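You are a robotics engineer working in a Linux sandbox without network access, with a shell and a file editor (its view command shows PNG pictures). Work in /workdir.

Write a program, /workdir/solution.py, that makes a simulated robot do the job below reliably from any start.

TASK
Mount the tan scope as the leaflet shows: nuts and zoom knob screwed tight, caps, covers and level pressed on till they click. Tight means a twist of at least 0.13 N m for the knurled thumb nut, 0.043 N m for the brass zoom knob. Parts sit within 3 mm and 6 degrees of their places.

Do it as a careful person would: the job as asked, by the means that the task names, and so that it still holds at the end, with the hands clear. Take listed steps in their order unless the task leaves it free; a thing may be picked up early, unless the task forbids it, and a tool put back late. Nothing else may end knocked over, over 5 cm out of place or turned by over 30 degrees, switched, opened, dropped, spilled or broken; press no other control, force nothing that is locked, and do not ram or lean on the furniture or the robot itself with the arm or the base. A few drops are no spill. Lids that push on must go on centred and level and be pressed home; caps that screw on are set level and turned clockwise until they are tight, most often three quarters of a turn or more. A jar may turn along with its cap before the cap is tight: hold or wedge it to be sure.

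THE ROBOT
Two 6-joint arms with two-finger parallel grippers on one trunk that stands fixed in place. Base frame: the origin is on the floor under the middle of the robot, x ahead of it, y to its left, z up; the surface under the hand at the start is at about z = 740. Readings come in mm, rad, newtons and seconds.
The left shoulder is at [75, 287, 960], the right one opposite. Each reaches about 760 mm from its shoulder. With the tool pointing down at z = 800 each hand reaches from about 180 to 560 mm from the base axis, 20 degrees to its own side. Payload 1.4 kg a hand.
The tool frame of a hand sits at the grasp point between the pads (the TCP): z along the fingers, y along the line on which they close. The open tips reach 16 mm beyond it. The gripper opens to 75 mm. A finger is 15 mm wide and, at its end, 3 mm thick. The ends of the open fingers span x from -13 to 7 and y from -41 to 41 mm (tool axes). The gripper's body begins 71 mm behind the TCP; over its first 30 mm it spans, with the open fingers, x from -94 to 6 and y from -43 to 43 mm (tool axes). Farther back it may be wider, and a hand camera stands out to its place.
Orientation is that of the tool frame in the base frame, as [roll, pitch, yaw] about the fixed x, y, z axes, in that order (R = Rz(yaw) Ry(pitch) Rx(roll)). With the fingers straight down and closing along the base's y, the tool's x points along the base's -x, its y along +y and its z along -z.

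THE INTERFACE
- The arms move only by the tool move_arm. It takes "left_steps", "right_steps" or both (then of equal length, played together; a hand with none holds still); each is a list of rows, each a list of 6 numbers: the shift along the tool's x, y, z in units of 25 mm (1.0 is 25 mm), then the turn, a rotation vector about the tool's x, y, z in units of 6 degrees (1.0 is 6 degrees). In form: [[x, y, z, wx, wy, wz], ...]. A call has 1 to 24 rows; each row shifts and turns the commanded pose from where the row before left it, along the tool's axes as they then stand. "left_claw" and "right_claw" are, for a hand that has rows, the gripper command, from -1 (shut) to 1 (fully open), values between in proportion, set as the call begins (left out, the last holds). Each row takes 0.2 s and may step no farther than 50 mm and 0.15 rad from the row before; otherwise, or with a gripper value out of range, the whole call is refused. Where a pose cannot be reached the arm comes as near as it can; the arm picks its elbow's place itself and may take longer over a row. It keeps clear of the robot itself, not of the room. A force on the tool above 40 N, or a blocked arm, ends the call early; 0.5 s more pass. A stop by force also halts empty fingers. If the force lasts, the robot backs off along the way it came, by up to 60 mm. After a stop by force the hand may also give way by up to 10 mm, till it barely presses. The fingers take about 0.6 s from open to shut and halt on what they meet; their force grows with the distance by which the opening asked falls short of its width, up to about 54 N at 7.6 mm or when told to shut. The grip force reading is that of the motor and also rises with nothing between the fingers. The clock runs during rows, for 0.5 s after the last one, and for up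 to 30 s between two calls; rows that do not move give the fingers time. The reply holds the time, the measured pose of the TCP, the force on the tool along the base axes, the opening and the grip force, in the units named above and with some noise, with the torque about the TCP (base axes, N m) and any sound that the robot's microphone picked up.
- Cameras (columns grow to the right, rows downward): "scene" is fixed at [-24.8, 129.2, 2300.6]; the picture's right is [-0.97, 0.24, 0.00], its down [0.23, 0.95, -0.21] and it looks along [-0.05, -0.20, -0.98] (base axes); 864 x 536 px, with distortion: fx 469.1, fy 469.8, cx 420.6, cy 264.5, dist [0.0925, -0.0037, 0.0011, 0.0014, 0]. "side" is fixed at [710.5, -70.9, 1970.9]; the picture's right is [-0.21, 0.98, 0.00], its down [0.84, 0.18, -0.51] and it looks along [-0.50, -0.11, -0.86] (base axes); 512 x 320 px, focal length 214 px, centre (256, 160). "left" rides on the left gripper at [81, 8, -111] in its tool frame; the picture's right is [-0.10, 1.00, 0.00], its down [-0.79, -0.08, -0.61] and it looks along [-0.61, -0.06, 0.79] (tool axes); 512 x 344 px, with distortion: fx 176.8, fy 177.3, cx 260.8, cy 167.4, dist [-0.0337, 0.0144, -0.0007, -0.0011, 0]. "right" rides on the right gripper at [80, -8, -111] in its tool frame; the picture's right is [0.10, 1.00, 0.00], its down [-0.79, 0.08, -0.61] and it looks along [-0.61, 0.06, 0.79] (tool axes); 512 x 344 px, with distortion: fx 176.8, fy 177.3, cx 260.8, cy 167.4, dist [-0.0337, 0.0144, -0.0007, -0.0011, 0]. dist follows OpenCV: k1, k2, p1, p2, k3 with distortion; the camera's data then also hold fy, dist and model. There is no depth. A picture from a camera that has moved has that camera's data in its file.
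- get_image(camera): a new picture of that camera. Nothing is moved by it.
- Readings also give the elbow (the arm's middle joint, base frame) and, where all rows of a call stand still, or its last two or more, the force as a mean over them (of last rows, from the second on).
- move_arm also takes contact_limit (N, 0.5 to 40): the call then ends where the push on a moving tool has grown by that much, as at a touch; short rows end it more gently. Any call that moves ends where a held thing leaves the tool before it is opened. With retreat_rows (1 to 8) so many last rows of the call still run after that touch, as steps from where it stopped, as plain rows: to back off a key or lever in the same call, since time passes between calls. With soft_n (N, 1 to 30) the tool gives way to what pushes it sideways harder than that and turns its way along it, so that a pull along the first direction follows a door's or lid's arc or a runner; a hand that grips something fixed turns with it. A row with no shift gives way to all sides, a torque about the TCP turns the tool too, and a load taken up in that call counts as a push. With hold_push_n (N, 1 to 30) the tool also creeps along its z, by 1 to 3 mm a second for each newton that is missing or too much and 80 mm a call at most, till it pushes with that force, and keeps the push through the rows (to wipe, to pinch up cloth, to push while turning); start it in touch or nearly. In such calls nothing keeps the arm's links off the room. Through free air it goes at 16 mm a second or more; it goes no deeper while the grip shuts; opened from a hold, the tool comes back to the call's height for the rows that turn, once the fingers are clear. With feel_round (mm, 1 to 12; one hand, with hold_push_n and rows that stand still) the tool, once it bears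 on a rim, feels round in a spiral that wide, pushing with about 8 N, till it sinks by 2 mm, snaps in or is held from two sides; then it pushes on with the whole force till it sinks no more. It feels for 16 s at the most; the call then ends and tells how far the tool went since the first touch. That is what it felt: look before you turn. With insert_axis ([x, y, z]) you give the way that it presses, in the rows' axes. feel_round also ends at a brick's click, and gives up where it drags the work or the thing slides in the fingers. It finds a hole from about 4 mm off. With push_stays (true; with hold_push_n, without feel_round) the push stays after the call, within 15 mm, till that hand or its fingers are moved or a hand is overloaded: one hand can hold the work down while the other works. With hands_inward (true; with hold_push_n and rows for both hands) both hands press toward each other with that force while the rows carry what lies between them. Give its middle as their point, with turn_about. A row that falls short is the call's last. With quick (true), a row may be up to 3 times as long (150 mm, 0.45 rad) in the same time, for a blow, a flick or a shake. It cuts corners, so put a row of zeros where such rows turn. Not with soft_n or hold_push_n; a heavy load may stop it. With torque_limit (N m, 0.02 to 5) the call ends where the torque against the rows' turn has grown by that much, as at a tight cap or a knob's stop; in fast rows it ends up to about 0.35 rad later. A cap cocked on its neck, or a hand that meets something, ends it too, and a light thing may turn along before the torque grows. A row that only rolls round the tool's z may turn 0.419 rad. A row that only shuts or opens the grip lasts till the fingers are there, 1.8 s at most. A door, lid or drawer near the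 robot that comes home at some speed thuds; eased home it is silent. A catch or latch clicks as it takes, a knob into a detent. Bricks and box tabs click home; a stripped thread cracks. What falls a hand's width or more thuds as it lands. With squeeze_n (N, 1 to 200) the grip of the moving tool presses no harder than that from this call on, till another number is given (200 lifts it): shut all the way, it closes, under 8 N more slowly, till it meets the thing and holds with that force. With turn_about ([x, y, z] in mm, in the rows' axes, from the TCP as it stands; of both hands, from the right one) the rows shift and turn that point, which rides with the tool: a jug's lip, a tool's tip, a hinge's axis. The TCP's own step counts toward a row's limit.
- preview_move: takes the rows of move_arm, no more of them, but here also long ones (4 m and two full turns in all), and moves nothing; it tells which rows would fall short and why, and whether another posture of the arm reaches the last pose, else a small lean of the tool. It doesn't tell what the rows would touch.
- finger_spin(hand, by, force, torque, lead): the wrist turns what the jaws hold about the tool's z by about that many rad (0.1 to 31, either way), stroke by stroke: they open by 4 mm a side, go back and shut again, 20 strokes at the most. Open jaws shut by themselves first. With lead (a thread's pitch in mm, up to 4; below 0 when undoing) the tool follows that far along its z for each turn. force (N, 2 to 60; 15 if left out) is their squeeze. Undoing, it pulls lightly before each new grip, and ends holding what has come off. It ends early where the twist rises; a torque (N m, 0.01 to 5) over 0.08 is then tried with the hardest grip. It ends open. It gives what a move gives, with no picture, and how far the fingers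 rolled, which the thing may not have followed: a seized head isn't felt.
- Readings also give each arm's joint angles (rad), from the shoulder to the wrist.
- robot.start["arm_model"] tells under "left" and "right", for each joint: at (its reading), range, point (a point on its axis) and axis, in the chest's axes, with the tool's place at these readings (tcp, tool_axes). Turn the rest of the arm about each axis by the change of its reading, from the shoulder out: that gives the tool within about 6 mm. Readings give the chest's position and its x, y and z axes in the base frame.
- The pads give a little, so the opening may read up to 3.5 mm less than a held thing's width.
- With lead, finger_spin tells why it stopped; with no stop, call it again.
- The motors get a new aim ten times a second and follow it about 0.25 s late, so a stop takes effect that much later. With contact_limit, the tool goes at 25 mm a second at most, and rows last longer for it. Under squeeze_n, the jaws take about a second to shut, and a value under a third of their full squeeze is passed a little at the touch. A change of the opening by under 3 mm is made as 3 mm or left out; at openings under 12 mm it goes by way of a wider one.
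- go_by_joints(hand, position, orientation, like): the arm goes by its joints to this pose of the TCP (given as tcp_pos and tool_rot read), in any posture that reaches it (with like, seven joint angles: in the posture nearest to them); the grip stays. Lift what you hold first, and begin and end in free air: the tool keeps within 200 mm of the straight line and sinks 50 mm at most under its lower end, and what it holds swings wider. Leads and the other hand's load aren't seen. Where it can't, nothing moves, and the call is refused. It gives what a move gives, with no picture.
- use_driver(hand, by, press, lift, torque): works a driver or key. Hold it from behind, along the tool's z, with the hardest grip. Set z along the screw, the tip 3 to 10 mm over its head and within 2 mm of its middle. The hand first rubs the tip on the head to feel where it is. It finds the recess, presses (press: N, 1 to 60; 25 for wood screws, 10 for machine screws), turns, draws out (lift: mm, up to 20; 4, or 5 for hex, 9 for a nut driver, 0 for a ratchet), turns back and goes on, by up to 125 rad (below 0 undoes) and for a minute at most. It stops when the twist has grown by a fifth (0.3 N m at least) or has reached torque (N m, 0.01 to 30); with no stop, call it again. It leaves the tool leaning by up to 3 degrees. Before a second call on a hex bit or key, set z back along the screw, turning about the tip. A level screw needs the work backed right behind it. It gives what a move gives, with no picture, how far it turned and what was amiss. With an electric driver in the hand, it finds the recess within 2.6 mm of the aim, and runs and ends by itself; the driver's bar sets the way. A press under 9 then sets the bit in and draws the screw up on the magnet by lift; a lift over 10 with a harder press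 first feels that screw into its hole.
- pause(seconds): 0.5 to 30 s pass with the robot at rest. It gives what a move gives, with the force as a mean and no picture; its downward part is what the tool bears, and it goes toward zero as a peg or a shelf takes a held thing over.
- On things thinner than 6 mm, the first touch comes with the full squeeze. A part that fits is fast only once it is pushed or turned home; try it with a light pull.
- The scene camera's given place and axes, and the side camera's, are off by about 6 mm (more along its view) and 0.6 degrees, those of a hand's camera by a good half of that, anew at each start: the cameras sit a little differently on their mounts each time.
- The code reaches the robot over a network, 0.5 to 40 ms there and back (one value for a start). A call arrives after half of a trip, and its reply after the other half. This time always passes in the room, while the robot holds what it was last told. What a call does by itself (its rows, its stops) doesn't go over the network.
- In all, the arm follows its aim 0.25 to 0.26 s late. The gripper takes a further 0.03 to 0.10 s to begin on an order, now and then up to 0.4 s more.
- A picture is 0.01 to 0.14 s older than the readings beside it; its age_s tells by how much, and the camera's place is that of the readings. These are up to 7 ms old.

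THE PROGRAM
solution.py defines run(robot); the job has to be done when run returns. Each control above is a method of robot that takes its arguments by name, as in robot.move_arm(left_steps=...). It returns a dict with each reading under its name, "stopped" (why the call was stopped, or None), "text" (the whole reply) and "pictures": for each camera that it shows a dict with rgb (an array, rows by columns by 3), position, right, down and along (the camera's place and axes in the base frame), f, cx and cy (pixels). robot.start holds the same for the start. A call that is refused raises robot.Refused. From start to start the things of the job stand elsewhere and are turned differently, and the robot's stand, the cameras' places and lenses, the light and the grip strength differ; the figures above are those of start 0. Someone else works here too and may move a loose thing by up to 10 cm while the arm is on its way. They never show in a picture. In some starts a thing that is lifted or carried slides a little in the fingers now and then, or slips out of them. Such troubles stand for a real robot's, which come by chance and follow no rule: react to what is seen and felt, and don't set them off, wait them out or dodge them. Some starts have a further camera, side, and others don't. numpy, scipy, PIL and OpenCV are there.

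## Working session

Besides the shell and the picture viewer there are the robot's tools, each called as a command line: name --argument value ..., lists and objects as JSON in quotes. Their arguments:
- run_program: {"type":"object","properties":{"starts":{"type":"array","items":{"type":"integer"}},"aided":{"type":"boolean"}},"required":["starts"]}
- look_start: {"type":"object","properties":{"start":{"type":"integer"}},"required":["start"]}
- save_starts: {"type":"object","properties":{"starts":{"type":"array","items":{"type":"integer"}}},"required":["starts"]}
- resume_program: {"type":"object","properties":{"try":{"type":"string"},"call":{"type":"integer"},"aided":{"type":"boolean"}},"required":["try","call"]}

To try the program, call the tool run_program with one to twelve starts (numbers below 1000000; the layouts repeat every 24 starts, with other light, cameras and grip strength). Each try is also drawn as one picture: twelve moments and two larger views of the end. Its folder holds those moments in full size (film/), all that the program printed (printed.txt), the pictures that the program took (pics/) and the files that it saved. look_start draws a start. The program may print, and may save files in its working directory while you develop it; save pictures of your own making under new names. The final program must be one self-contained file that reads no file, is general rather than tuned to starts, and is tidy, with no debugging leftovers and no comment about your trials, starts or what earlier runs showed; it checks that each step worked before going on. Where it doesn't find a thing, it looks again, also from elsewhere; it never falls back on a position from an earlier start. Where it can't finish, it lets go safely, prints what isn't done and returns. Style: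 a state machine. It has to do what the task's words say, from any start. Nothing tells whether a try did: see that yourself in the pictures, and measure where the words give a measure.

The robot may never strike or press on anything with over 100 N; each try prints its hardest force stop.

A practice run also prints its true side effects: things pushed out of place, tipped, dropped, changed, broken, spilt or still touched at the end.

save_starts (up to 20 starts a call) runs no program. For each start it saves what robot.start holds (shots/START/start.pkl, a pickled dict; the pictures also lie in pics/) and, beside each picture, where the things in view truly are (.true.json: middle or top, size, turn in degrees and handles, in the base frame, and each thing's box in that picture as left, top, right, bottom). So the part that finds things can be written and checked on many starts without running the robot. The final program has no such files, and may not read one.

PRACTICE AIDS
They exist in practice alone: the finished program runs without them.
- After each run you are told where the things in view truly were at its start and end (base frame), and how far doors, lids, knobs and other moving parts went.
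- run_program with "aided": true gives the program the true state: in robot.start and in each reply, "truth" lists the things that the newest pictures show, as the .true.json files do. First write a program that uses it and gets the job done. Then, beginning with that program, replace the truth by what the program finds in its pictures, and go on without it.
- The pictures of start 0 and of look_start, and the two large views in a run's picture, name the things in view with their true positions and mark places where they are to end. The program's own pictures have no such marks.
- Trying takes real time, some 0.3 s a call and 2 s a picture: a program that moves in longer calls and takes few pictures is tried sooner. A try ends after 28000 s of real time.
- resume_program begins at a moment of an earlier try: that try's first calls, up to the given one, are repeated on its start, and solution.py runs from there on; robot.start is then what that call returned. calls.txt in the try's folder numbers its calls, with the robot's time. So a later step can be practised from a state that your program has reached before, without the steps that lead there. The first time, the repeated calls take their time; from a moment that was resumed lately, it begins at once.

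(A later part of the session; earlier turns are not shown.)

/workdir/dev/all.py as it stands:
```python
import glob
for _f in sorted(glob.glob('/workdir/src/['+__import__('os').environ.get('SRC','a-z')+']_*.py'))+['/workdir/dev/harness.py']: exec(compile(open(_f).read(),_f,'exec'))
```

```bash
cd /workdir && wc -l src/*.py && cat dev/mk.sh dev/wrap.py && ls runs | tail -20 && df -h . | tail -1
```

```text
   109 src/a_geom.py
   229 src/b_mesh.py
   163 src/c_shapes.py
   376 src/d_vision.py
   105 src/e_kinematics.py
   160 src/f_belief.py
   178 src/g_arm.py
   212 src/h_world.py
   269 src/i_search.py
   371 src/j_plan.py
   101 src/k_kit.py
   284 src/l_skills.py
   459 src/m_job.py
  3016 total
#!/bin/bash
# mk.sh experiment.py : build solution.py from src + harness + experiment
cd /workdir; cat src/?_*.py dev/harness.py "$@" > solution.py; python3 -c "import ast;ast.parse(open('/workdir/solution.py').read())"
# dev wrapper: logs everything the job does
RESUME=None
def HOOK(j): pass
def sid(): return int(os.getcwd().split('start')[-1].split('_')[0])
CTX={}
def truth_near(w,part):
    rec=w.arms[0].robot; T=rec.truth or []
    B=[t for t in T if t['name']=='green work board']
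    if B: CTX['B']=np.array([*B[0]['centre'][:2],752.]); CTX['Byaw']=B[0]['yaw']
    if 'B' not in CTX or not T: return ''
    c=apply(w.on_board(part),part.mesh.centre)
    ts=sorted([t for t in T if TN.get(t['name'])==part.kind or part.kind=='jig' and 'jig' in t['name']],key=lambda t:norm(np.array(t['centre'])-CTX['B']-c))
    return 'bel %s'%c.round(1)+(' true %s y%d t%d'%((np.array(ts[0]['centre'])-CTX['B']).astype(int),ts[0]['yaw'],ts[0]['tilt']) if ts else '')
def wrap(cls,name,after=None,before=None):
    f=getattr(cls,name) if cls else globals()[name]
    @functools.wraps(f)
    def g(*a,**k):
        b=before(*a,**k) if before else None; t=time.process_time(); r=f(*a,**k)
        if after: after(r,b,time.process_time()-t,*a,**k)
        return r
    if cls: setattr(cls,name,g)
    else: globals()[name]=g
def a_look(view,T0,dt,w,arm,watch=(),picture=None):
    n=arm.robot.n
    log('   look',n,arm.side,tw(twist_between(T0,inverse(w.board.pose)@arm.tool)),fitstr(view.fits),'jig',tw(twist_between(pose(),w.jig.local)),'%.1fs'%dt)
    if arm.held: log('    held',tw(twist_between(inverse(CTX['job'].move.grip.local),arm.held.local)),truth_near(w,arm.held))
    open(f'v_{n:04d}_{arm.side}.pkl','wb').write(dumps(([(b.kind,inverse(arm.camera.pose)@b.pose) for b in w.bodies()],[a.hand.opening for a in w.arms],arm.gain)))
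wrap(World,'look',a_look,lambda w,arm,*a,**k:inverse(w.board.pose)@arm.tool)
def a_send(r,b,dt,arm,rows,opening=None,**k):
    extra=[l for l in arm.robot.last['text'].split('\n') if l and not l.startswith(('left','right','time_s','chest','stopped'))]
    if arm.stopped or extra: log('   !',arm.robot.n,arm.side,(arm.stopped or '')[:110],extra)
    if opening is not None and len(rows)<3: log('   fingers',arm.robot.n,opening,'->',arm.hand.opening,arm.robot.last[arm.side+'_gripper_force'])
wrap(Arm,'send',a_send)
def force(arm): return np.array(arm.robot.last[arm.side+'_contact_force'])
def a_settle(r,n,dt,arm,tool,*a): log('   settle %.1f in %d'%(r,arm.robot.n-n),'trim',tw(arm.trim))
wrap(Arm,'settle',a_settle,lambda arm,*a:arm.robot.n)
def a_cmd(r,b,dt,d,h,f=0):
    e=twist_between(d.tool(h),d.arm.tool)
    log('   cmd',d.arm.robot.n,'h %.1f f %d'%(h,f),'off',d.offset.round(1),'rot',(e[3:]/DEG).round(1),'F',(force(d.arm)@d.host.pose[:3,:3]@d.axes).round(0),truth_near(d.world,d.part))
wrap(Descent,'command',a_cmd)
wrap(Descent,'enter',lambda r,b,dt,d,step,drop:log('  ENTER',step.name,r,'aim',b,'h %.1f'%d.height),lambda d,*a:d.offset_at(d.line)[:2].round(1))
def a_stroke(r,b,dt,t,firm,look): log('   stroke',t.arm.robot.n,'firm' if firm else '','stop' if r[0] else '','%.0f'%r[1],'sum %.2f'%(t.turned/360),'off',tw(twist_between(t.tool(t.yaw),t.arm.tool)),truth_near(t.world,t.part))
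wrap(Turning,'stroke',a_stroke)
wrap(Turning,'__init__',lambda r,b,dt,t,*a:log('  turning',t.arm.side,t.first,t.last,'lean %.0f'%angle_between(t.grip.local[:3,2],-Z),'%.1fs'%dt))
def sg(s): return '%s %s tilt %.0f q%.2f s%.2f m%.0f%s'%(s.kind,apply(s.local,SHAPES[s.kind].centre).round(),angle_between(s.local[:3,2],Z),s.quality,s.share,s.merit,'*'*int(s.convincing))
def a_judge(r,b,dt,s,*a):
    if CTX.get('conf'): log('    judge',sg(s))
wrap(Sighting,'__init__',a_judge)
def a_conf(r,b,dt,w,view,part): CTX['conf']=0; log('  confirm',part.kind,r,part.found,truth_near(w,part),'%.1fs'%dt)
wrap(None,'confirm',a_conf,lambda *a:CTX.update(conf=1))
def a_disc(r,parts,dt,w,views):
    log('  discover',len(views),r,[p.kind for p in parts if not p.found],'%.1fs'%dt,'|',audit(w,alltruth(sid())) if len(parts)>11 else [truth_near(w,p) for p in parts if p.found])
wrap(None,'discover',a_disc,lambda w,v:w.missing())
def a_vant(r,b,dt,w,arms,pts,*a,**k): log('   vantage',r and (r[0].side,r[1][:3,3].round(),r[1][:3,2]),'%.1fs'%dt)
wrap(None,'vantage',a_vant)
def a_bp(r,b,dt,w,arm,*a): log('  brace_pose',arm.side,None if r is None else (apply(inverse(w.jig.pose),r[:3,3]).round(),r[:3,2],r[:3,0]),'%.1fs'%dt)
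wrap(None,'brace_pose',a_bp)
def a_bear(r,b,dt,br): log('  braced',tw(twist_between(br.tool(0),br.arm.tool)),'F',force(br.arm))
wrap(Brace,'bear_down',a_bear)
def a_route(r,b,dt,w,arm,*a):
    if dt>1: log('   route %.1fs'%dt,len(r))
wrap(None,'route',a_route)
def a_choose(r,b,dt,j):
    if r.__name__=='approach':
        m=j.move; log('  plan',j.part.kind,j.world.on_board(j.part)[:3,3].round(),m.arm.side,type(m.site).__name__,'cost %.1f (%.1f %.1f %.1f)'%(m.cost,m.grip.cost,m.take.cost,m.leave.cost),'w',m.grip.width,'take z,x',m.take.tool[:3,2],m.take.tool[:3,0],'leave',m.leave.tool[:3,2],m.leave.tool[:3,0],'%.1fs'%dt)
wrap(Job,'choose',a_choose)
def a_rel(r,b,dt,j):
    p=j.part; log('  released',p.kind,truth_near(j.world,p))
wrap(Job,'release',a_rel)
def a_isat(r,b,dt,j,p,frame): log('  is_at',p.kind,r,apply(inverse(frame),p.pose[:3,3]).round(1),'%.1f'%p.mesh.turn_between(p.pose,frame))
wrap(Job,'is_at',a_isat)
def a_tight(r,b,dt,j):
    s=j.todo[0]; p=j.mounted[s]; log('  tightened',apply(inverse(j.seat_of(s)),p.pose[:3,3]).round(1),truth_near(j.world,p))
wrap(Job,'tighten',a_tight)
def state_logger(name):
    f=getattr(Job,name)
    @functools.wraps(f)
    def g(j):
        CTX['state']=name; rec=j.robot; log('STATE',name,j.todo[0].name if j.todo else '-','call',rec.n,'t %.0f'%rec.t,'cpu %.0f'%time.process_time())
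        if name in('choose','carry','tighten','assist','insert','inspect','search','recover'): save(j,name)
        try: return f(j)
        except Exception as e:
            log('TROUBLE' if isinstance(e,Trouble) else 'CRASH '+traceback.format_exc(),name,e); raise
    setattr(Job,name,g)
for _n in 'find_board search choose approach grasp set_aside carry assist insert release tighten inspect recover finish'.split():
    if hasattr(Job,_n): state_logger(_n)
class _P(_P):
    def persistent_id(s,o):
        if isinstance(o,Step): return ('step',STEPS.index(o))
        if isinstance(o,Rec): return ('rec',)
        if isinstance(o,(Mesh,)): return next((('mesh',k) for k,m in SHAPES.items() if m is o),None)
        return super().persistent_id(o)
    def reducer_override(s,o):
        if isinstance(o,Site):
            d=dict(vars(o)); d['leasts']={}; d['stances']={}; return (object.__new__,(type(o),),d)
        return NotImplemented
class _U(_U):
    def persistent_load(s,p):
        if isinstance(p,str): return globals()[p]
        return STEPS[p[1]] if p[0]=='step' else SHAPES[p[1]] if p[0]=='mesh' else CTX.get('rec')
def save(j,name): open(f'ck_{j.robot.n:04d}_{name}.pkl','wb').write(dumps(j))
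def load_ck(run,n):
    f=sorted(glob.glob(f'/workdir/runs/{run}/ck_{n:04d}_*.pkl'))[0]
    return loads(open(f,'rb').read()),f.split(f'ck_{n:04d}_')[1][:-4]
def run(robot):
    if RESUME:
        CTX['rec']=rec=Rec(robot,RESUME[1]); rec.last=robot.start; j,state=load_ck(*RESUME); CTX['job']=j
        j.run(getattr(j,HOOK(j) or state))
    else:
        rec=Rec(robot); CTX['job']=j=Job(rec); j.run()
    log('END',[s.name for s in j.todo],'t %.0f'%rec.t,'calls',rec.n,'cpu %.0f'%time.process_time())
    log('RSS',__import__('resource').getrusage(0).ru_maxrss//1024)
027_start20
027_start21
027_start22
027_start23
028_start0
028_start10
028_start13
028_start14
028_start15
028_start16
028_start20
028_start22
028_start3
028_start4
028_start8
028_start9
029_start25
029_start30
029_start35
029_start9
/dev/vda        252G   11G   71G  13% /
```

```bash
cd /workdir && cat src/m_job.py
```

```text
# ---------------------------------------------------------------------------
# The job
# ---------------------------------------------------------------------------

# Places in the board's frame to look at.
OVERVIEWS = [(x, y, 0) for y in (230, -230) for x in (-70, 110)]
CLOSE_VIEWS = [(x, y, 0) for y in (-370, -80, 80, 370) for x in (170, 20, -130)]
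MOST_TROUBLES = 10


class Job:
    """The state machine: each state is a method that gives the next one."""

    def __init__(self, robot):
        self.robot, self.world = robot, World(robot)
        self.todo, self.mounted = list(STEPS), {}
        self.views, self.found_again, self.cleared, self.layings = [], [], [], []
        self.arm = self.world.arms[0]
        self.part = self.move = self.descent = self.drop = self.brace = None
        self.troubles = self.inspections = 0

    def run(self, state=None):
        state = state or self.find_board
        while state and self.troubles < MOST_TROUBLES + 6:
            try:
                state = state()
            except (Trouble, self.robot.Refused) as trouble:
                print("Trouble:", trouble)
                self.troubles += 1
                self.arm.mishaps.append(self.arm.tool)
                state = self.recover if self.troubles < MOST_TROUBLES + 3 else self.finish
        for step in self.todo:
            print("Not done:", step.name)

    # Helpers

    @property
    def helper(self):
        return self.world.other(self.arm)

    def host_of(self, step):
        return self.world.jig if step.host == "jig" else self.world.part(step.host)

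    def seat_of(self, step):
        """Where a step's part is to go, once its host has been mounted."""
        before = [other for other in self.todo if other.kind == step.host]
        return (self.seat_of(before[0]) if before else self.host_of(step).pose) @ step.seat

    def to_come(self, steps):
        """The shapes and poses that some steps will add to the work."""
        return [(SHAPES[step.kind], self.seat_of(step)) for step in steps]

    def loose_parts(self):
        return [part for part in self.world.parts if part.found and part not in self.mounted.values()]

    def ways(self, part):
        return [(arm, grip) for arm in self.world.arms for grip in grips_of(part.kind)]

    def sweep(self, arm, tool, opening=None):
        try:
            path = route(self.world, arm, tool, arm.hand.opening if opening is None else opening)
            if len(path) > 1 and not arm.sweep(path, opening=opening):
                raise Trouble("the %s arm was stopped on its way" % arm.side)
        except Trouble:
            if not arm.held or arm.grips():
                arm.mishaps.append(tool)
            raise

    def park(self, arm):
        tool = pose((270, 450 * arm.sign, 1010), hand_axes(20 * arm.sign, 10))
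        try:
            if arm.miss(tool) > 50:
                self.sweep(arm, tool)
        except Trouble:
            self.retreat(arm)
            self.sweep(arm, tool)

    def travel(self, arm, tool, opening=None):
        """Parks the other arm and takes this one to a pose."""
        self.arm = arm
        self.park(self.helper)
        self.sweep(arm, tool, opening)

    def retreat(self, arm):
        """Draws an empty hand back along its fingers, or else upward."""
        ways = [arm.tool @ pose((0, 0, -BACK_OFF)), shifted(arm.tool, BACK_OFF * Z)]
        costs = reach_cost(arm, np.array(ways)) + crowding(arm, np.array(ways), arm.hand.opening)
        arm.glide(ways[int(np.isinf(costs[0]))], 8)

    def dismiss_helper(self):
        if self.brace:
            self.brace.lift()
        self.brace = None
        self.park(self.helper)

    def view_of(self, points, distance, watch=(), across=None):
        """A view of some points, as a list: it is empty where no hand can get there."""
        found = vantage(self.world, self.world.arms, points, distance, watch, across)
        if not found:
            return []
        self.travel(*found, WIDEST)
        return [self.world.look(self.arm, watch)]

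    def view_of_place(self, place, distance):
        return self.view_of(apply(self.world.board.pose, [place]) + 10 * Z, distance)

    def sight_of(self, arm, part):
        return unit(apply(part.pose, part.mesh.centre) - arm.camera.pose[:3, 3])

    def grip_tool(self, back):
        take = self.move.take
        frame = self.part.mesh.nearest_spin(self.part.pose, take.frame)
        return frame @ inverse(take.frame) @ take.tool @ pose((0, 0, -back))

    def held_grip(self):
        """The planned grip, with the part as it really sits in the fingers."""
        grip = self.move.grip
        return Grip(inverse(self.part.local), grip.point, grip.width, play=grip.opening - grip.width)

    def leave_part(self, host, local, spread):
        self.arm.part_with()
        self.descent = None
        self.part.set(host, local, spread)
        self.retreat(self.arm)

    def lose(self, part):
        part.hand_to(self.world.board)
        part.found = False
        self.mounted = {step: other for step, other in self.mounted.items() if other is not part}

    def is_at(self, part, frame):
        return norm(part.pose[:3, 3] - frame[:3, 3]) < 2.4 and part.mesh.turn_between(part.pose, frame) < 5

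    # Finding things

    def find_board(self):
        world = self.world
        pictures = [Picture(self.robot.start["pictures"][arm.side]) for arm in world.arms]
        for lean in (0, 15, -15, 0):
            if world.locate_board(pictures):
                for arm, picture in zip(world.arms, pictures):
                    world.look(arm, picture=picture)
                return self.search
            for arm in world.arms:
                arm.sweep(joint_path([arm.links.joints, arm.joints_for(pose((300, 190 * arm.sign, 1080), hand_axes(0, lean)))]))
            pictures = [arm.picture() for arm in world.arms]
        print("The work board is nowhere to be seen.")
        return None

    def searches(self):
        """Ever more views: of a lost part's place from two sides, of the whole board, and of its parts from close by."""
        world, views, self.views = self.world, self.views, []
        lost = [part for part in world.missing() if part.parent]
        if len(lost) == 1:
            marks = marks_of(lost[0].mesh, lost[0].pose)
            marks[:, 2] -= max(marks[:, 2].min() - world.board.pose[2, 3] - 10, 0) * (lost[0].kind != "scope")
            views += self.view_of(marks, 230)
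            views += self.view_of(marks, 230, across=unit(marks.mean(0) - self.arm.camera.pose[:3, 3]))
            if self.troubles < 3:
                yield views
        views = views[-2:] + [view for place in OVERVIEWS for view in self.view_of_place(place, 280)]
        yield views
        close = []
        for place in CLOSE_VIEWS:
            close = close[-1:] + self.view_of_place(place, 220)
            yield close + sorted(views, key=lambda view: norm(inverse(view.eye)[:3, 3] - place))[:2]

    def search(self):
        world = self.world
        before = {part: world.on_board(part) for part in world.missing() if part.parent}
        if not any(discover(world, views) for views in self.searches()):
            print("Not found:", ", ".join(part.kind for part in world.missing()))
            self.troubles += 3
        self.found_again = [part for part, local in before.items()
                            if part.found and norm(world.on_board(part)[:3, 3] - local[:3, 3]) < 6]
        return self.choose

    # Planning

    def choose(self):
        if self.troubles >= MOST_TROUBLES:
            return self.finish
        if not self.todo:
            return self.inspect
        step = self.todo[0]
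        if step in self.mounted:
            return self.tighten
        if not any(part.kind == step.kind for part in self.loose_parts()):
            return self.search
        plan = step.kind == "scope" and self.plan_clearing() or self.plan_step(step)
        if not plan:
            for part in self.loose_parts():
                part.found = part.kind != step.kind
            raise Trouble("no way to take the %s to its place" % step.kind)
        self.part, self.move = plan
        return self.approach

    def stops_for(self, part):
        """Free places for a part that the finished work leaves free too."""
        steps = [step for step in self.todo if step.kind != part.kind and step.kind in ("scope", "big cover", "small cover")]
        return free_sites(self.world, part, Clearance(self.world, [part], self.to_come(steps * (part.kind != "scope"))))

    def plan_step(self, step):
        """A part and a move for a step. One that lies awkwardly is first laid down somewhere better."""
        plan, bound = None, 30.0
        parts = [part for part in self.loose_parts() if part.kind == step.kind]
        seats = {part: Seat(Clearance(self.world, [part]), step, self.seat_of(step)) for part in parts}
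        for layings, bearable in enumerate((0, 16 if step.kind == "scope" else 9, 29)):
            for part, seat in seats.items():
                if bound > bearable and self.layings.count(part) + layings < 7:
                    source, stops = Source(seat.clearance, part, askew=layings > 0), layings and self.stops_for(part)
                    move = plan_moves(self.ways(part), source, seat, bound if plan else 30 + 10 * layings, stops or (), layings)
                    if move:
                        plan, bound = (part, move), move.cost
        return plan

    def plan_clearing(self):
        """A part and a move for it, if it would be hard to get at when its turn comes."""
        world, scope = self.world, self.world.part("scope")
        for part in self.loose_parts():
            if part is not scope and part not in self.cleared + self.layings:
                own = next(step for step in self.todo if step.kind == part.kind)
                later = Clearance(world, [part, scope], self.to_come(self.todo[:self.todo.index(own)]))
                ways, source = self.ways(part), Source(Clearance(world, [part]), part, askew=True)
                cost = least_cost(ways, Source(later, part, askew=True), 30)
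                if cost > 6 and least_cost(ways, source, 30) < cost - 3:
                    move = plan_moves(ways, source, Seat(later, own, self.seat_of(own)), 35, self.stops_for(part), 1)
                    if move:
                        return part, move
                self.cleared.append(part)
        return None

    # Taking a part

    def approach(self):
        world, part, arm = self.world, self.part, self.move.arm
        planned = world.on_board(part)
        self.travel(arm, self.grip_tool(BACK_OFF), self.move.grip.opening)
        view = world.look(arm, [part])
        there, self.found_again = part in self.found_again or confirm(world, view, part), []
        now = world.on_board(part)
        if there and norm(now[:3, 3] - planned[:3, 3]) < 4 and part.mesh.turn_between(now, planned) < 9:
            return self.grasp
        self.troubles += 0.5
        if there:
            return self.choose
        self.views, part.found = [view], False
        return self.search

    def grasp(self):
        world, part, arm, grip = self.world, self.part, self.arm, self.move.grip
        arm.settle(self.grip_tool(13), 3, 2)
        world.look(arm, [part])
        arm.glide(self.grip_tool(0), 6)
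        if arm.miss(self.grip_tool(0)) > 6 or arm.settle(self.grip_tool(0)) > 4:
            part.found = False
            raise Trouble("the fingers can't get round the %s" % part.kind)
        if not -4 < arm.fingers(0, squeeze_n=200) - grip.width < 2.5:
            part.found = False
            raise Trouble("the fingers missed the %s" % part.kind)
        arm.pick_up(part, grip)
        self.draw_off(self.todo[0])
        arm.glide(shifted(arm.tool, BACK_OFF * Z), 8)
        if not arm.grips():
            raise Trouble("the %s slipped out" % part.kind)
        world.look(arm)
        return self.carry if isinstance(self.move.site, Seat) else self.set_aside

    def draw_off(self, step):
        """A part that has been taken where it sits loose on its seat is first drawn straight off it."""
        seat, part = self.seat_of(step), self.part
        if (step.snaps or step.thread) and part.kind == step.kind and norm(part.pose[:3, 3] - seat[:3, 3]) < step.entry:
            self.descent = Descent(self.world, self.arm, self.host_of(step), seat, seat[:3, 2], step.entry)
            if not self.descent.withdraw():
                raise Trouble("the %s is stuck" % step.name)
            self.descent = None

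    def resting_place(self):
        """Where to lay the held part: as planned, or on another free spot, or else as it hangs in the hand."""
        world, part, move, grip = self.world, self.part, self.move, self.held_grip()
        mounting = isinstance(move.site, Seat)
        stance = not mounting and move.site.stance(self.arm, grip)
        if not stance:
            stances = [site.stance(self.arm, grip) for site in self.stops_for(part)]
            stance = min(filter(None, stances), key=lambda stance: stance.cost, default=None)
        if stance:
            return stance.frame
        frame = (move.take if mounting else move.leave).tool @ part.local
        points = apply(inverse(world.board.pose) @ frame, part.mesh.cloud)
        return shifted(frame, Z * max((world.floors(points) - points[:, 2]).max(), 0))

    def set_aside(self):
        world, part, arm = self.world, self.part, self.arm
        descent = Descent(world, arm, world.board, self.resting_place(), Z, 15 if part.kind == "scope" else 3)
        self.travel(arm, descent.tool(BACK_OFF))
        self.descent = descent
        descent.look()
        descent.hover(descent.entry + 7)
        descent.slide(-8)
        descent.relax()
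        arm.fingers(self.move.grip.opening)
        self.leave_part(world.board, descent.rest, LYING)
        self.layings.append(part)
        view = world.look(arm, [part])
        if confirm(world, view, part):
            return self.choose
        self.views, part.found = [view], False
        return self.search

    # Mounting it

    def carry(self):
        world, arm, step = self.world, self.arm, self.todo[0]
        seat = self.seat_of(step)
        site = Seat(Clearance(world, [self.part]), step, seat)
        stance = site.stance(arm, self.held_grip())
        if not stance:
            if travel_between(self.part.local, inverse(self.move.grip.local)) > 15 or arm.mishaps:
                return self.set_aside
            site, stance = self.move.site, self.move.leave
        self.drop = site.drop_of(stance)
        frame = self.part.mesh.nearest_spin(seat, stance.frame)
        descent = Descent(world, arm, self.host_of(step), frame, seat[:3, 2], step.entry)
        self.travel(arm, descent.tool(step.entry + 15))
        self.descent = descent
        descent.look()
        return self.assist

    def assist(self):
        """The free hand holds the work down where it could slide, and else watches from another side."""
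        world, step, helper = self.world, self.todo[0], self.helper
        home = self.descent.tool(self.drop)
        others = [self.arm.balls_at(tool, self.move.grip.opening) for tool in [home] + self.move.site.passages(home)]
        for _ in range(3):
            try:
                tool = step.braces and brace_pose(world, helper, apply(world.jig.pose, step.braces), others)
                if isinstance(tool, np.ndarray):
                    self.sweep(helper, shifted(tool, BACK_OFF * Z), 0)
                    self.brace = Brace(world, helper, tool)
                    self.brace.bear_down()
                    break
                seated = (self.part.mesh, home @ self.part.local)
                found = vantage(world, [helper], marks_of(*seated), 210, [self.part],
                                self.sight_of(self.arm, self.part), others, [seated])
                if found:
                    self.sweep(*found, WIDEST)
                    self.descent.eyes.append(helper)
                break
            except Trouble as trouble:
                print("Trouble:", trouble)
                helper.mishaps.append(helper.tool)
                self.dismiss_helper()
        return self.insert

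    def insert(self):
        step, descent = self.todo[0], self.descent
        for aim in [np.zeros(2)] * 2 + SPIRAL[1:5]:
            if not descent.hover(step.entry + 5, 0.38 * step.play * aim):
                raise Trouble("the %s can't be brought over its place" % step.name)
            if descent.enter(step, self.drop):
                return self.release
        raise Trouble("the %s doesn't go on" % step.name)

    def release(self):
        """Lets go. A part that hasn't been felt to hold has to be seen in its place."""
        step, part, descent = self.todo[0], self.part, self.descent
        host, local = descent.host, descent.rest @ pose((0, 0, self.drop if step.thread else 0))
        self.arm.fingers(self.move.grip.opening)
        self.leave_part(host, local, spreads(1.5, 2.5))
        views = [self.world.look(arm, [part]) for arm in descent.eyes]
        self.dismiss_helper()
        if step.snaps or step.twist:
            in_place = not descent.came_undone()
        else:
            if not any(view.fits[part].good for view in views):
                views += self.view_of(marks_of(part.mesh, part.pose), 200, [part])
            in_place = any(view.fits[part].good for view in views) and self.is_at(part, host.pose @ local)
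        if not in_place:
            self.views = views[-1:]
            self.lose(part)
            raise Trouble("the %s doesn't sit right" % step.name)
        self.mounted[step] = part
        if step.kind != "scope":
            part.set(host, local, spreads(0.5, 1))
        return self.tighten if step.thread else self.next_step

    def tighten(self):
        world, step = self.world, self.todo[0]
        self.part = self.mounted[step]
        turning = Turning(world, self.part, self.host_of(step), step)
        arm = turning.arm
        self.travel(arm, turning.tool(turning.yaw, BACK_OFF), turning.grip.opening)
        world.look(arm)
        arm.settle(turning.tool(turning.yaw, 18), 3, 2)
        world.look(arm)
        arm.glide(turning.tool(turning.yaw), 6)
        arm.settle(turning.tool(turning.yaw))
        turning.tighten()
        return self.next_step

    def next_step(self):
        self.todo.pop(0)
        self.troubles = 0
        for arm in self.world.arms:
            arm.mishaps.clear()
        return self.choose

    # Ending, and mending

    def inspect(self):
        """Looks the work over from both ends. A part that has come off is put on again."""
        self.inspections += 1
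        views = []
        for end in (1, -1):
            marks = apply(self.world.jig.pose, [(0, 60 * end, 100), (0, 150 * end, 90)])
            views += self.view_of(marks, 220, list(self.mounted.values()))
        for step, part in list(self.mounted.items()):
            fits = [view.fits[part] for view in views if view.fits[part].amount > 40]
            if step.snaps and fits and max(fit.share for fit in fits) < 0.15:
                self.lose(part)
                self.todo.append(step)
            elif not self.is_at(part, self.seat_of(step)):
                print("Seems out of place:", step.name)
        return self.choose if self.todo and self.inspections < 3 else self.finish

    def recover(self):
        """Gets the hands clear, and goes on from what can be seen and felt."""
        world, arm, descent = self.world, self.arm, self.descent
        self.descent = None
        if arm.held and arm.grips() and (not descent or descent.withdraw()):
            self.dismiss_helper()
            return self.set_aside
        if arm.held:
            # What falls may knock other parts about.
            for part in [part for part in self.loose_parts() if part is arm.held or arm.held.kind == "scope"]:
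                self.lose(part)
            arm.part_with()
        for part in world.missing():
            if part.parent:
                self.lose(part)
        arm.command = arm.links.reading
        arm.fingers(min(arm.hand.opening + 12, WIDEST))
        self.retreat(arm)
        world.look(arm)
        self.dismiss_helper()
        return self.search if world.missing() and self.troubles < MOST_TROUBLES else self.choose

    def finish(self):
        """Sets down whatever is still held, and parks both arms."""
        if self.arm.held:
            self.arm.glide(shifted(self.arm.tool, Z * (TABLE_TOP - self.arm.tool[2, 3])), contact_limit=8)
            self.arm.fingers(self.move.grip.opening)
            self.leave_part(self.world.board, self.world.on_board(self.part), PROPPED)
        self.dismiss_helper()
        self.park(self.arm)


def run(robot):
    Job(robot).run()
```

```bash
cd /workdir && cat src/?_*.py > /tmp/all.py && python3 - <<'E'
import ast,re,collections
src=open('/tmp/all.py').read()
t=ast.parse(src)
names=collections.Counter(re.findall(r'[A-Za-z_][A-Za-z_0-9]*',src))
for n in ast.walk(t):
    if isinstance(n,(ast.FunctionDef,ast.ClassDef)) and names[n.name]<2: print('unused def',n.name)
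    if isinstance(n,ast.Attribute) and isinstance(n.ctx,ast.Store) and names[n.attr]<2: print('unused attr',n.attr)
    if isinstance(n,ast.Name) and isinstance(n.ctx,ast.Store) and names[n.id]<2: print('unused name',n.id,n.lineno)
    if isinstance(n,(ast.Import,ast.ImportFrom)):
        for a in n.names:
            nm=(a.asname or a.name).split('.')[0]
            if names[nm]<2: print('unused import',nm)
    if isinstance(n,ast.FunctionDef):
        used={m.id for m in ast.walk(n) if isinstance(m,ast.Name) and isinstance(m.ctx,ast.Load)}
        for a in n.args.args:
            if a.arg not in used and a.arg!='self': print('unused arg',n.name,a.arg)
        for m in ast.walk(n):
            if isinstance(m,ast.Name) and isinstance(m.ctx,ast.Store) and m.id not in used and m.id!='_': print('unused local',n.name,m.id)
loads={m.attr for m in ast.walk(t) if isinstance(m,ast.Attribute) and isinstance(m.ctx,ast.Load)}
print('attrs never read',{m.attr for m in ast.walk(t) if isinstance(m,ast.Attribute) and isinstance(m.ctx,ast.Store)}-loads)
L=src.split('\n')
print('long>120',sum(len(l)>120 for l in L),'>125',[(i+1,len(l)) for i,l in enumerate(L) if len(l)>125])
E
python3 -m pyflakes /tmp/all.py 2>&1 | head; head -40 src/a_geom.py
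```

```text
attrs never read set()
long>120 10 >125 [(1847, 126), (2702, 128), (2769, 128)]
python3.13: No module named pyflakes
import functools
import itertools
import math
import re

import cv2
import numpy as np
from scipy.spatial import ConvexHull
from scipy.spatial.transform import Rotation

# ---------------------------------------------------------------------------
# Rigid motions. Poses are 4 x 4 matrices, lengths are millimetres.
# ---------------------------------------------------------------------------

DEG = math.pi / 180
X, Y, Z = np.eye(3)
DOWN = np.diag([-1.0, 1.0, -1.0])


def norm(v):
    return float(np.linalg.norm(v))


def unit(v):
    v = np.asarray(v, float)
    return v / np.maximum(np.linalg.norm(v, axis=-1, keepdims=True), 1e-12)


def turn(vector):
    """Rotation matrix of a rotation vector."""
    return cv2.Rodrigues(np.array(vector, float))[0]


def rotvec(matrix):
    return Rotation.from_matrix(matrix[:3, :3]).as_rotvec()


def rot(axis, degrees):
    return turn(np.asarray(axis) * degrees * DEG)
```

```bash
cd /workdir && cat src/l_skills.py src/k_kit.py
```

```text
# ---------------------------------------------------------------------------
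# Working in touch: guiding a part home, holding the work, and screwing a part down
# ---------------------------------------------------------------------------

# Offsets to try, one after the other, when a part lands on the rim of its seat.
SPIRAL = [rot(Z, 137.5 * k)[:2, 0] * 0.8 * math.sqrt(k) for k in range(1, 15)]
NUDGED = spreads((0.5, 0.5, 0), (0, 0, 0.25))


class Descent:
    """Takes the part in a hand straight down to a frame that is fixed to a host; above 'entry' it
    is in free air. The hand keeps to one line, which is drawn anew only by 'aim' and 'stay'."""

    def __init__(self, world, arm, host, frame, up, entry):
        self.world, self.arm, self.part, self.host, self.entry = world, arm, arm.held, host, entry
        self.rest = inverse(host.pose) @ frame
        self.axes = host.pose[:3, :3].T @ align(Z, up)
        self.eyes, self.twist = [arm], 0.0
        self.aim(np.zeros(2))

    def aim(self, aside):
        self.line = shifted(self.rest, self.axes[:, :2] @ aside) @ inverse(self.part.local)

    def stay(self):
        self.line, self.twist = inverse(self.host.pose) @ self.arm.tool, 0.0

    def offset_at(self, tool):
        """Where the part is, sideways and up from its rest, for a tool pose in the host's frame."""
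        return (apply(tool, self.part.local[:3, 3]) - self.rest[:3, 3]) @ self.axes

    @property
    def offset(self):
        return self.offset_at(inverse(self.host.pose) @ self.arm.tool)

    @property
    def height(self):
        return self.offset[2]

    def tool(self, height):
        twist = self.rest @ pose(rotation=rot(Z, -self.twist)) @ inverse(self.rest)
        return self.host.pose @ twist @ shifted(self.line, self.axes[:, 2] * (height - self.offset_at(self.line)[2]))

    def look(self):
        """Looks with each camera that is at hand."""
        if not self.arm.grips():
            raise Trouble("the %s slipped out" % self.part.kind)
        views = [self.world.look(arm, [self.host]) for arm in self.eyes]
        if self.world.seems_reversed(self.arm, views[0].picture, self.part):
            self.part.local = self.part.local @ UPSIDE_DOWN
            raise Trouble("the %s is held the wrong way round" % self.part.kind)

    def hover(self, height, aside=np.zeros(2)):
        """Holds the part at a height and looks, till the pictures agree; False if it doesn't get there."""
        self.aim(aside)
        for _ in range(4):
            self.arm.settle(self.tool(height), 1.2)
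            self.look()
            self.aim(aside)
            if self.arm.miss(self.tool(height)) < 1.5:
                break
        return self.arm.settle(self.tool(height), 0.6, 5) < 4

    def command(self, height, force=0.0):
        up = self.host.pose[:3, :3] @ self.axes[:, 2]
        self.arm.drive([self.arm.command_for(self.tool(height), -force * up)], step=4)
        if not self.arm.grips():
            raise Trouble("the %s slipped out" % self.part.kind)
        if self.arm.fell_short:
            raise Trouble("the %s arm has no room" % self.arm.side)

    def slide(self, goal):
        """Moves the part up or down by small steps; False if it is held back."""
        start = self.height
        for target in np.linspace(start, goal, math.ceil(abs(goal - start) / 2.5) + 1)[1:]:
            self.command(target)
            if abs(self.height - target) > 5:
                return False
            if min(self.height, target) > self.entry + 1.5:
                self.arm.trim += 0.5 * twist_between(self.arm.tool, self.tool(target))
        return True

    def push(self, force):
        self.command(max(self.height - 1, -2), force)

    def relax(self):
        """Takes the strain out of the arm, and leaves the part just touching."""
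        self.line = shifted(self.line, self.axes[:, :2] @ (self.offset - self.offset_at(self.line))[:2])
        self.command(self.height - 1)
        self.arm.hand.loosen(PLAY)
        self.world.jig.loosen(NUDGED)

    def withdraw(self):
        """Lifts the part straight up from wherever it has got to; False if it doesn't come free."""
        self.stay()
        return self.slide(max(self.entry + 5, self.height + 9)) or self.height > self.entry

    def last_sound(self):
        return (["none"] + re.findall("snap|click|pop", " ".join(self.world.heard)))[-1]

    def clicked(self):
        return self.last_sound() in ("snap", "click")

    def came_undone(self):
        return self.last_sound() == "pop"

    def press(self):
        """Pushes ever harder, till the part clicks or the work gives way; whether it is home. After
        a click the push stays till the fingers are open, as a hand that eases off may prise the part loose."""
        self.world.jig.loosen(NUDGED)
        for force in range(7, 32, 3):
            self.push(force)
            if self.clicked():
                return True
            if self.height < -3.7 - 0.25 * force:
                break
        for share in (2 / 3, 1 / 3, 0):
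            self.push(3 + share * (force - 3))
        return self.clicked() or not self.came_undone() and self.is_fast()

    def screw_in(self, degrees):
        for self.twist in np.linspace(0, degrees, 4)[1:]:
            self.command(self.height - 3)

    def is_fast(self):
        """Whether the part resists a light pull; if it doesn't, it is drawn out."""
        if self.slide(self.height + 12):
            return False
        self.relax()
        return True

    def lower(self, step, drop):
        """Lowers the part as far as it goes under a light push."""
        self.slide(drop if step.falls else drop - 7)
        if self.height > step.inside - 2 and not self.clicked():
            self.push(5)
        if not (step.snaps and (self.clicked() or self.height < 3)):
            self.relax()
            self.look()

    def tap_round(self):
        """From the rim, taps round in a spiral; whether the part has sunk."""
        rim = self.height
        for aside in SPIRAL:
            self.aim(aside)
            self.command(rim + 4.5)
            self.command(rim - 6)
            if self.height < rim - 2.7:
                return True
        return False

    def enter(self, step, drop):
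        """One attempt to put a step's part on; after a miss it is lifted clear again."""
        self.world.heard.clear()
        self.lower(step, drop)
        play = step.play
        if max(step.inside, step.entry - 5) <= self.height < step.entry + 3 and self.tap_round():
            self.lower(step, drop)
            play += 1.7
        inside = drop - 5 < self.height < step.inside and norm(self.offset[:2]) < play
        if step.snaps and (inside or self.clicked() or self.height < 3):
            inside = self.press()
        elif inside and step.twist:
            self.screw_in(step.twist)
            inside = self.is_fast()
        if not inside:
            self.withdraw()
        return inside


class Brace:
    """The free hand's shut fingertips bear down on the work, so that it can neither slide nor tip."""

    def __init__(self, world, arm, tool):
        self.world, self.arm, self.touch = world, arm, inverse(world.jig.pose) @ tool

    def tool(self, height):
        return shifted(self.world.jig.pose @ self.touch, height * Z)

    def bear_down(self):
        arm = self.arm
        for height in (16, 7):
            self.world.look(arm)
            arm.settle(self.tool(height), 1.5, 3)
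        for height, force in ((0, 0), (-1, 5), (-1, 10), (-1, 15)):
            arm.drive([arm.command_for(self.tool(height), -force * Z)], step=4)
            off = arm.tool[:3, 3] - self.tool(0)[:3, 3]
            if abs(off[2]) > 5 + force / 2 or norm(off[:2]) > 10:
                raise Trouble("the %s hand finds no hold on the work" % arm.side)

    def lift(self):
        self.arm.drive([self.arm.command_for(self.tool(height)) for height in (0, 5, BACK_OFF)], step=5)


class Turning:
    """Screws a part down stroke by stroke, with the fingertips round its head."""

    def __init__(self, world, part, host, step):
        self.world, self.part, self.host, self.seat, self.thread = world, part, host, step.seat, step.thread
        self.turned = 360 * (self.thread.loose - np.clip(self.height, 0, self.thread.loose)) / PITCH
        clearance = Clearance(world, [part])
        options = [self.longest_stroke(clearance, arm, lean, depth)
                   for arm in world.arms for lean in (0, 10, -10, 20, -20, 30, -30) for depth in (7.2, 5.5)]
        _, self.arm, self.grip, self.first, self.last = max(options, key=lambda option: option[0])
        if self.first - self.last < 40:
            raise Trouble("no room to turn the %s" % part.kind)
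        self.yaw = (self.first + self.last) / 2

    @property
    def height(self):
        return apply(inverse(self.host.pose @ self.seat), self.part.pose[:3, 3])[2]

    def longest_stroke(self, clearance, arm, lean, depth):
        """A merit, the arm, the grip, and the first and last yaw of a clockwise stroke.
        The fingertips reach 'depth' below the top of the part when it is home."""
        grip = grip_at((0, 0, self.thread.top - depth + 5.7), Y, rot(Y, lean) @ -Z, self.thread.width, 9, play=8)
        tools = self.host.pose @ self.seat @ pose(np.zeros((36, 3)), spun(Z, np.arange(0, 360, 10) * DEG)) @ grip.local
        reach = np.maximum(reach_cost(arm, tools), reach_cost(arm, tools + pose(BACK_OFF * Z) - pose()) / 2)
        usable = (reach < 1.5) & (crowding(arm, tools, grip.opening) < 1.8)
        good = [free and clearance.of_hand(grip.hulls, tool) > 2 for free, tool in zip(usable, tools)]
        count, start = max((len(list(itertools.takewhile(bool, np.roll(good, -start)))), start) for start in range(36))
        spare = max(count - 21, 0) / 2
        merit = min(count, 21) - abs(lean) / 4 + spare / 4 + depth
        return merit, arm, grip, 10 * (start + count - 1 - spare), 10 * (start + spare)

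    def tool(self, yaw, above=0.0):
        return self.host.pose @ self.seat @ pose((0, 0, above), rot(Z, yaw)) @ self.grip.local

    def swing(self, yaw, pace, **options):
        """Rolls the hand about the part, 'pace' degrees a row; False if the twist stopped it."""
        shares = np.linspace(0, 1, min(math.ceil(abs(yaw - self.yaw) / pace) + 2, 24) + 1)[1:]
        yaws = self.yaw + (yaw - self.yaw) * (shares / 2 + (1 - np.cos(np.pi * shares)) / 4)
        arrived = self.arm.drive([self.arm.command_for(self.tool(between)) for between in yaws], **options)
        middle = (self.yaw + yaw) / 2
        self.yaw = middle + twist_between(self.tool(middle), self.arm.tool)[5] / DEG
        if self.arm.fell_short:
            raise Trouble("the %s arm has no room for its stroke" % self.arm.side)
        return arrived

    def look(self):
        self.world.jig.loosen(1.5 * NUDGED)
        self.world.look(self.arm, [self.host])

    def stroke(self, firm, look):
        """Takes a new grip and turns. Gives whether the twist ended it, and how far it went."""
        arm, middle = self.arm, (self.first + self.last) / 2
        start, end = (middle + 20, middle - 20) if firm else (self.first, self.last)
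        self.swing(start, 20, quick=True)
        if look:
            self.look()
        if arm.settle(self.tool(start), 1.5, 3) > 5:
            raise Trouble("the fingers can't get round the %s" % self.part.kind)
        width = arm.fingers(0, squeeze_n=200 if firm else 12)
        if abs(width - self.thread.width + 0.7) > 3:
            self.part.found = width > 4
            raise Trouble("the fingers missed the %s" % self.part.kind)
        self.yaw = start
        if firm:
            stopped = not self.swing(end, 2, torque_limit=self.thread.firm)
        else:
            stopped = not self.swing(end, 15, torque_limit=self.thread.snug, quick=True)
        arm.fingers(self.grip.opening)
        self.turned += start - self.yaw
        self.part.local = self.seat @ pose((0, 0, max(self.thread.loose - PITCH * self.turned / 360, 0)))
        return stopped, start - self.yaw

    def tighten(self):
        """Runs the part down with a light grip, then makes firm strokes till two of them hardly turn it."""
        expected = 360 * self.thread.loose / PITCH
        firm, short_strokes = False, 0
        for count in itertools.count(1):
            stopped, gain = self.stroke(firm, count % 4 == 0 or firm and not short_strokes)
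            short_strokes = short_strokes + 1 if firm and stopped and gain < 15 else 0
            if short_strokes == 2:
                break
            if self.turned > 2.2 * expected or count > 120:
                raise Trouble("the %s doesn't get tight" % self.part.kind)
            firm = stopped or not firm and self.turned > 1.2 * expected
        self.arm.glide(self.tool(self.yaw, BACK_OFF), 8)
        self.part.loosen(spreads((0.3, 0.3, 2), 0.5))
        self.look()
        if self.turned < 0.75 * expected and self.height > 1.5:
            raise Trouble("the %s stopped short of its seat" % self.part.kind)


# ---------------------------------------------------------------------------
# The leaflet's steps, and the grips that suit each part
# ---------------------------------------------------------------------------

PITCH = 0.8


class Thread:
    """loose: how far above its seat the part stands before it is turned; top and width: of its head;
    snug and firm: the twists in N m that end the running down and the tightening."""

    def __init__(self, loose, top, width, snug, firm):
        self.loose, self.top, self.width, self.snug, self.firm = loose, top, width, snug, firm


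class Step:
    """A part's seat in its host's frame. Above the seat, the part meets the host's rim at 'entry'
    and is surely in below 'inside', no more than 'play' to the side. It is let go at one of the
    'drops'. A thread too short to be felt is tried by a 'twist' and a pull. Against a push from
    the side, the work is held down at one of the 'braces', in the jig's frame."""

    def __init__(self, name, kind, host, seat, entry, inside, play=2.6, drops=(0.0,), snaps=False,
                 thread=None, twist=0, braces=()):
        self.name, self.kind, self.host, self.seat = name, kind, host, seat
        self.entry, self.inside, self.play = entry, inside, play
        self.snaps, self.thread, self.twist, self.braces = snaps, thread, twist, braces
        self.drops = (thread.loose,) if thread else drops
        self.falls = len(drops) > 1


NUT_THREAD = Thread(loose=4.7, top=14.5, width=20.4, snug=0.1, firm=0.27)
KNOB_THREAD = Thread(loose=4.0, top=17.0, width=14.0, snug=0.04, firm=0.085)
NUT_HEIGHT = SADDLE_TOP + EAR + 14.2
CAP_TOP = [(0, 0, AXIS_HEIGHT + 38.7)]
NUT_TOPS = [(x, y, NUT_HEIGHT + NUT_THREAD.top) for x in (-STUD_X, STUD_X) for y in (-STUD_Y, STUD_Y)]
STEPS = [
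    Step("scope", "scope", "jig", pose((0, 0, AXIS_HEIGHT)), 20, 3, play=1.5),
    Step("red strap", "red strap", "jig", pose((0, -STUD_Y, SADDLE_TOP)), 15.7, 12.5, drops=(4, 7, 10)),
    Step("plain strap", "plain strap", "jig", pose((0, STUD_Y, SADDLE_TOP)), 15.7, 12.5, drops=(4, 7, 10)),
    *(Step("%s %s nut" % (side, end), "nut", "jig", pose((x, y, NUT_HEIGHT)), 9.2, 7, thread=NUT_THREAD)
      for side, x in (("far", STUD_X), ("near", -STUD_X)) for end, y in (("right", -STUD_Y), ("left", STUD_Y))),
    Step("zoom knob", "knob", "scope", pose((0, BOSS_Y, 40)), 6.3, 9, thread=KNOB_THREAD, twist=50),
    Step("large cap", "large cap", "scope", pose((0, 0, 28.7)), 13.8, 9.5, snaps=True),
    Step("small cap", "small cap", "scope", pose((-28.7, 0, 0), rot(Y, -90)), 12, 8, snaps=True,
         braces=CAP_TOP + NUT_TOPS),
    Step("big cover", "big cover", "scope", pose((0, -159, 0), rot(X, 90)), 13, 9, snaps=True, braces=CAP_TOP),
    Step("small cover", "small cover", "scope", pose((0, 159, 0), rot(X, -90)), 13, 9, snaps=True, braces=CAP_TOP),
    Step("level", "level", "red strap", pose((0, 0, SEAT_TOP - 8)), 8, 5, snaps=True),
]


def leaned(point, closing, width, leans, depths=(9, 11.5), cost=0.0, lean_cost=0.02, start=-Z, **details):
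    """Grips from above the part, leaned about the closing line, with the camera on either side."""
    return [grip_at(point, sign * closing, rot(closing, lean) @ start, width, depth,
                    cost=cost + lean_cost * abs(lean) + 0.3 * (depth - depths[0]), **details)
            for lean in leans for sign in (1, -1) for depth in depths]


def round_grips(height, width, length, depths=(9, 11)):
    """Grips across a round part at some height of it, also for tight places, and grips from end to end."""
    rim = (-max(width / 2 - 7, 0), 0, 0)
    return (leaned((0, 0, height), Y, width, range(0, 181, 10), depths, lean_cost=0)
            + leaned((0, 0, height), Y, width, range(0, 181, 15), depths[-1:], cost=3, lean_cost=0, play=6)
            + leaned(rim, Z, length, [0], (9, 11.5), cost=2, start=X)
            + leaned(rim, Z, length, [0], (9, 11.5), cost=5, start=X, play=6))


def scope_grips():
    """Across its saddle, by its top turret, or round its tube from any side."""
    saddle = leaned((-6, 0, 0), X, 48.4, range(-50, 51, 10), (9,))
    turret = [leaned((0, 0, 27), rot(Z, yaw) @ X, 22, range(-30, 31, 10), (9,), cost=7) for yaw in range(0, 180, 45)]
    tube = [leaned((0, y, 0), rot(Y, roll) @ X, 30, (-15, 0, 15), (8,), cost=5, start=rot(Y, roll) @ -Z)
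            for y in (-31, 31) for roll in range(0, 360, 15)]
    return sum(turret + tube, saddle)


@functools.cache
def grips_of(kind):
    slight, steep, sideways = range(0, 51, 10), range(0, 136, 15), range(-45, 46, 15)
    ends = leaned((0, 0, 4.5), X, 71.6, steep, (9, 12), cost=6, lean_cost=0)
    ears = [grip for x in (-28, 28) for grip in leaned((x, -1, EAR / 2), Z, EAR, sideways, (9,), cost=1, start=Y)]
    tips = [grip for x in (-10.5, 10.5) for grip in leaned((x, -3, 14), Z, 12, sideways, (9,), cost=5, start=Y)]
    grips = {
        "scope": scope_grips,
        "red strap": lambda: (leaned((0, 0, 22), Y, 19.6, slight) + ends + ears
                              + leaned((0, 0, 24.5), X, 21.6, steep, (10, 12), cost=1, lean_cost=0)),
        "plain strap": lambda: leaned((0, 0, 17.5), Y, 19.6, slight, (8,)) + ends + ears,
        "level": lambda: (leaned((0, 0, 15), Y, 15.2, slight, (10, 12)) + tips
                          + leaned((0, 0, 14), X, 29.2, steep, (10, 12), cost=0.5, lean_cost=0)
                          + leaned((0, -2.5, 15.5), X, 29.2, (37, 40, 50, 53, 56), (11, 12.5), cost=1, lean_cost=0)),
        "nut": lambda: round_grips(8.7, 20.4, 29) + leaned((0, 0, -7), Y, 10.8, (120, 135, 150), cost=1),
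        "knob": lambda: round_grips(10, 14, 34, (9, 12)) + leaned((0, 0, 3), Y, 14, (120, 135, 150), (11, 13), cost=1),
        "large cap": lambda: round_grips(2.5, 33.8, 20),
        "small cap": lambda: (round_grips(2.5, 28, 19.4)
                              + leaned((0, 0, 5.5), Y, 28, range(60, 91, 5), (9, 11), cost=1, lean_cost=0)),
        "big cover": lambda: round_grips(1, 58, 17.4, (8,)),
        "small cover": lambda: round_grips(1, 47.2, 17.4, (8,)),
    }[kind]()
    return [grip for grip in grips if grip.fits(SHAPES[kind])]
```

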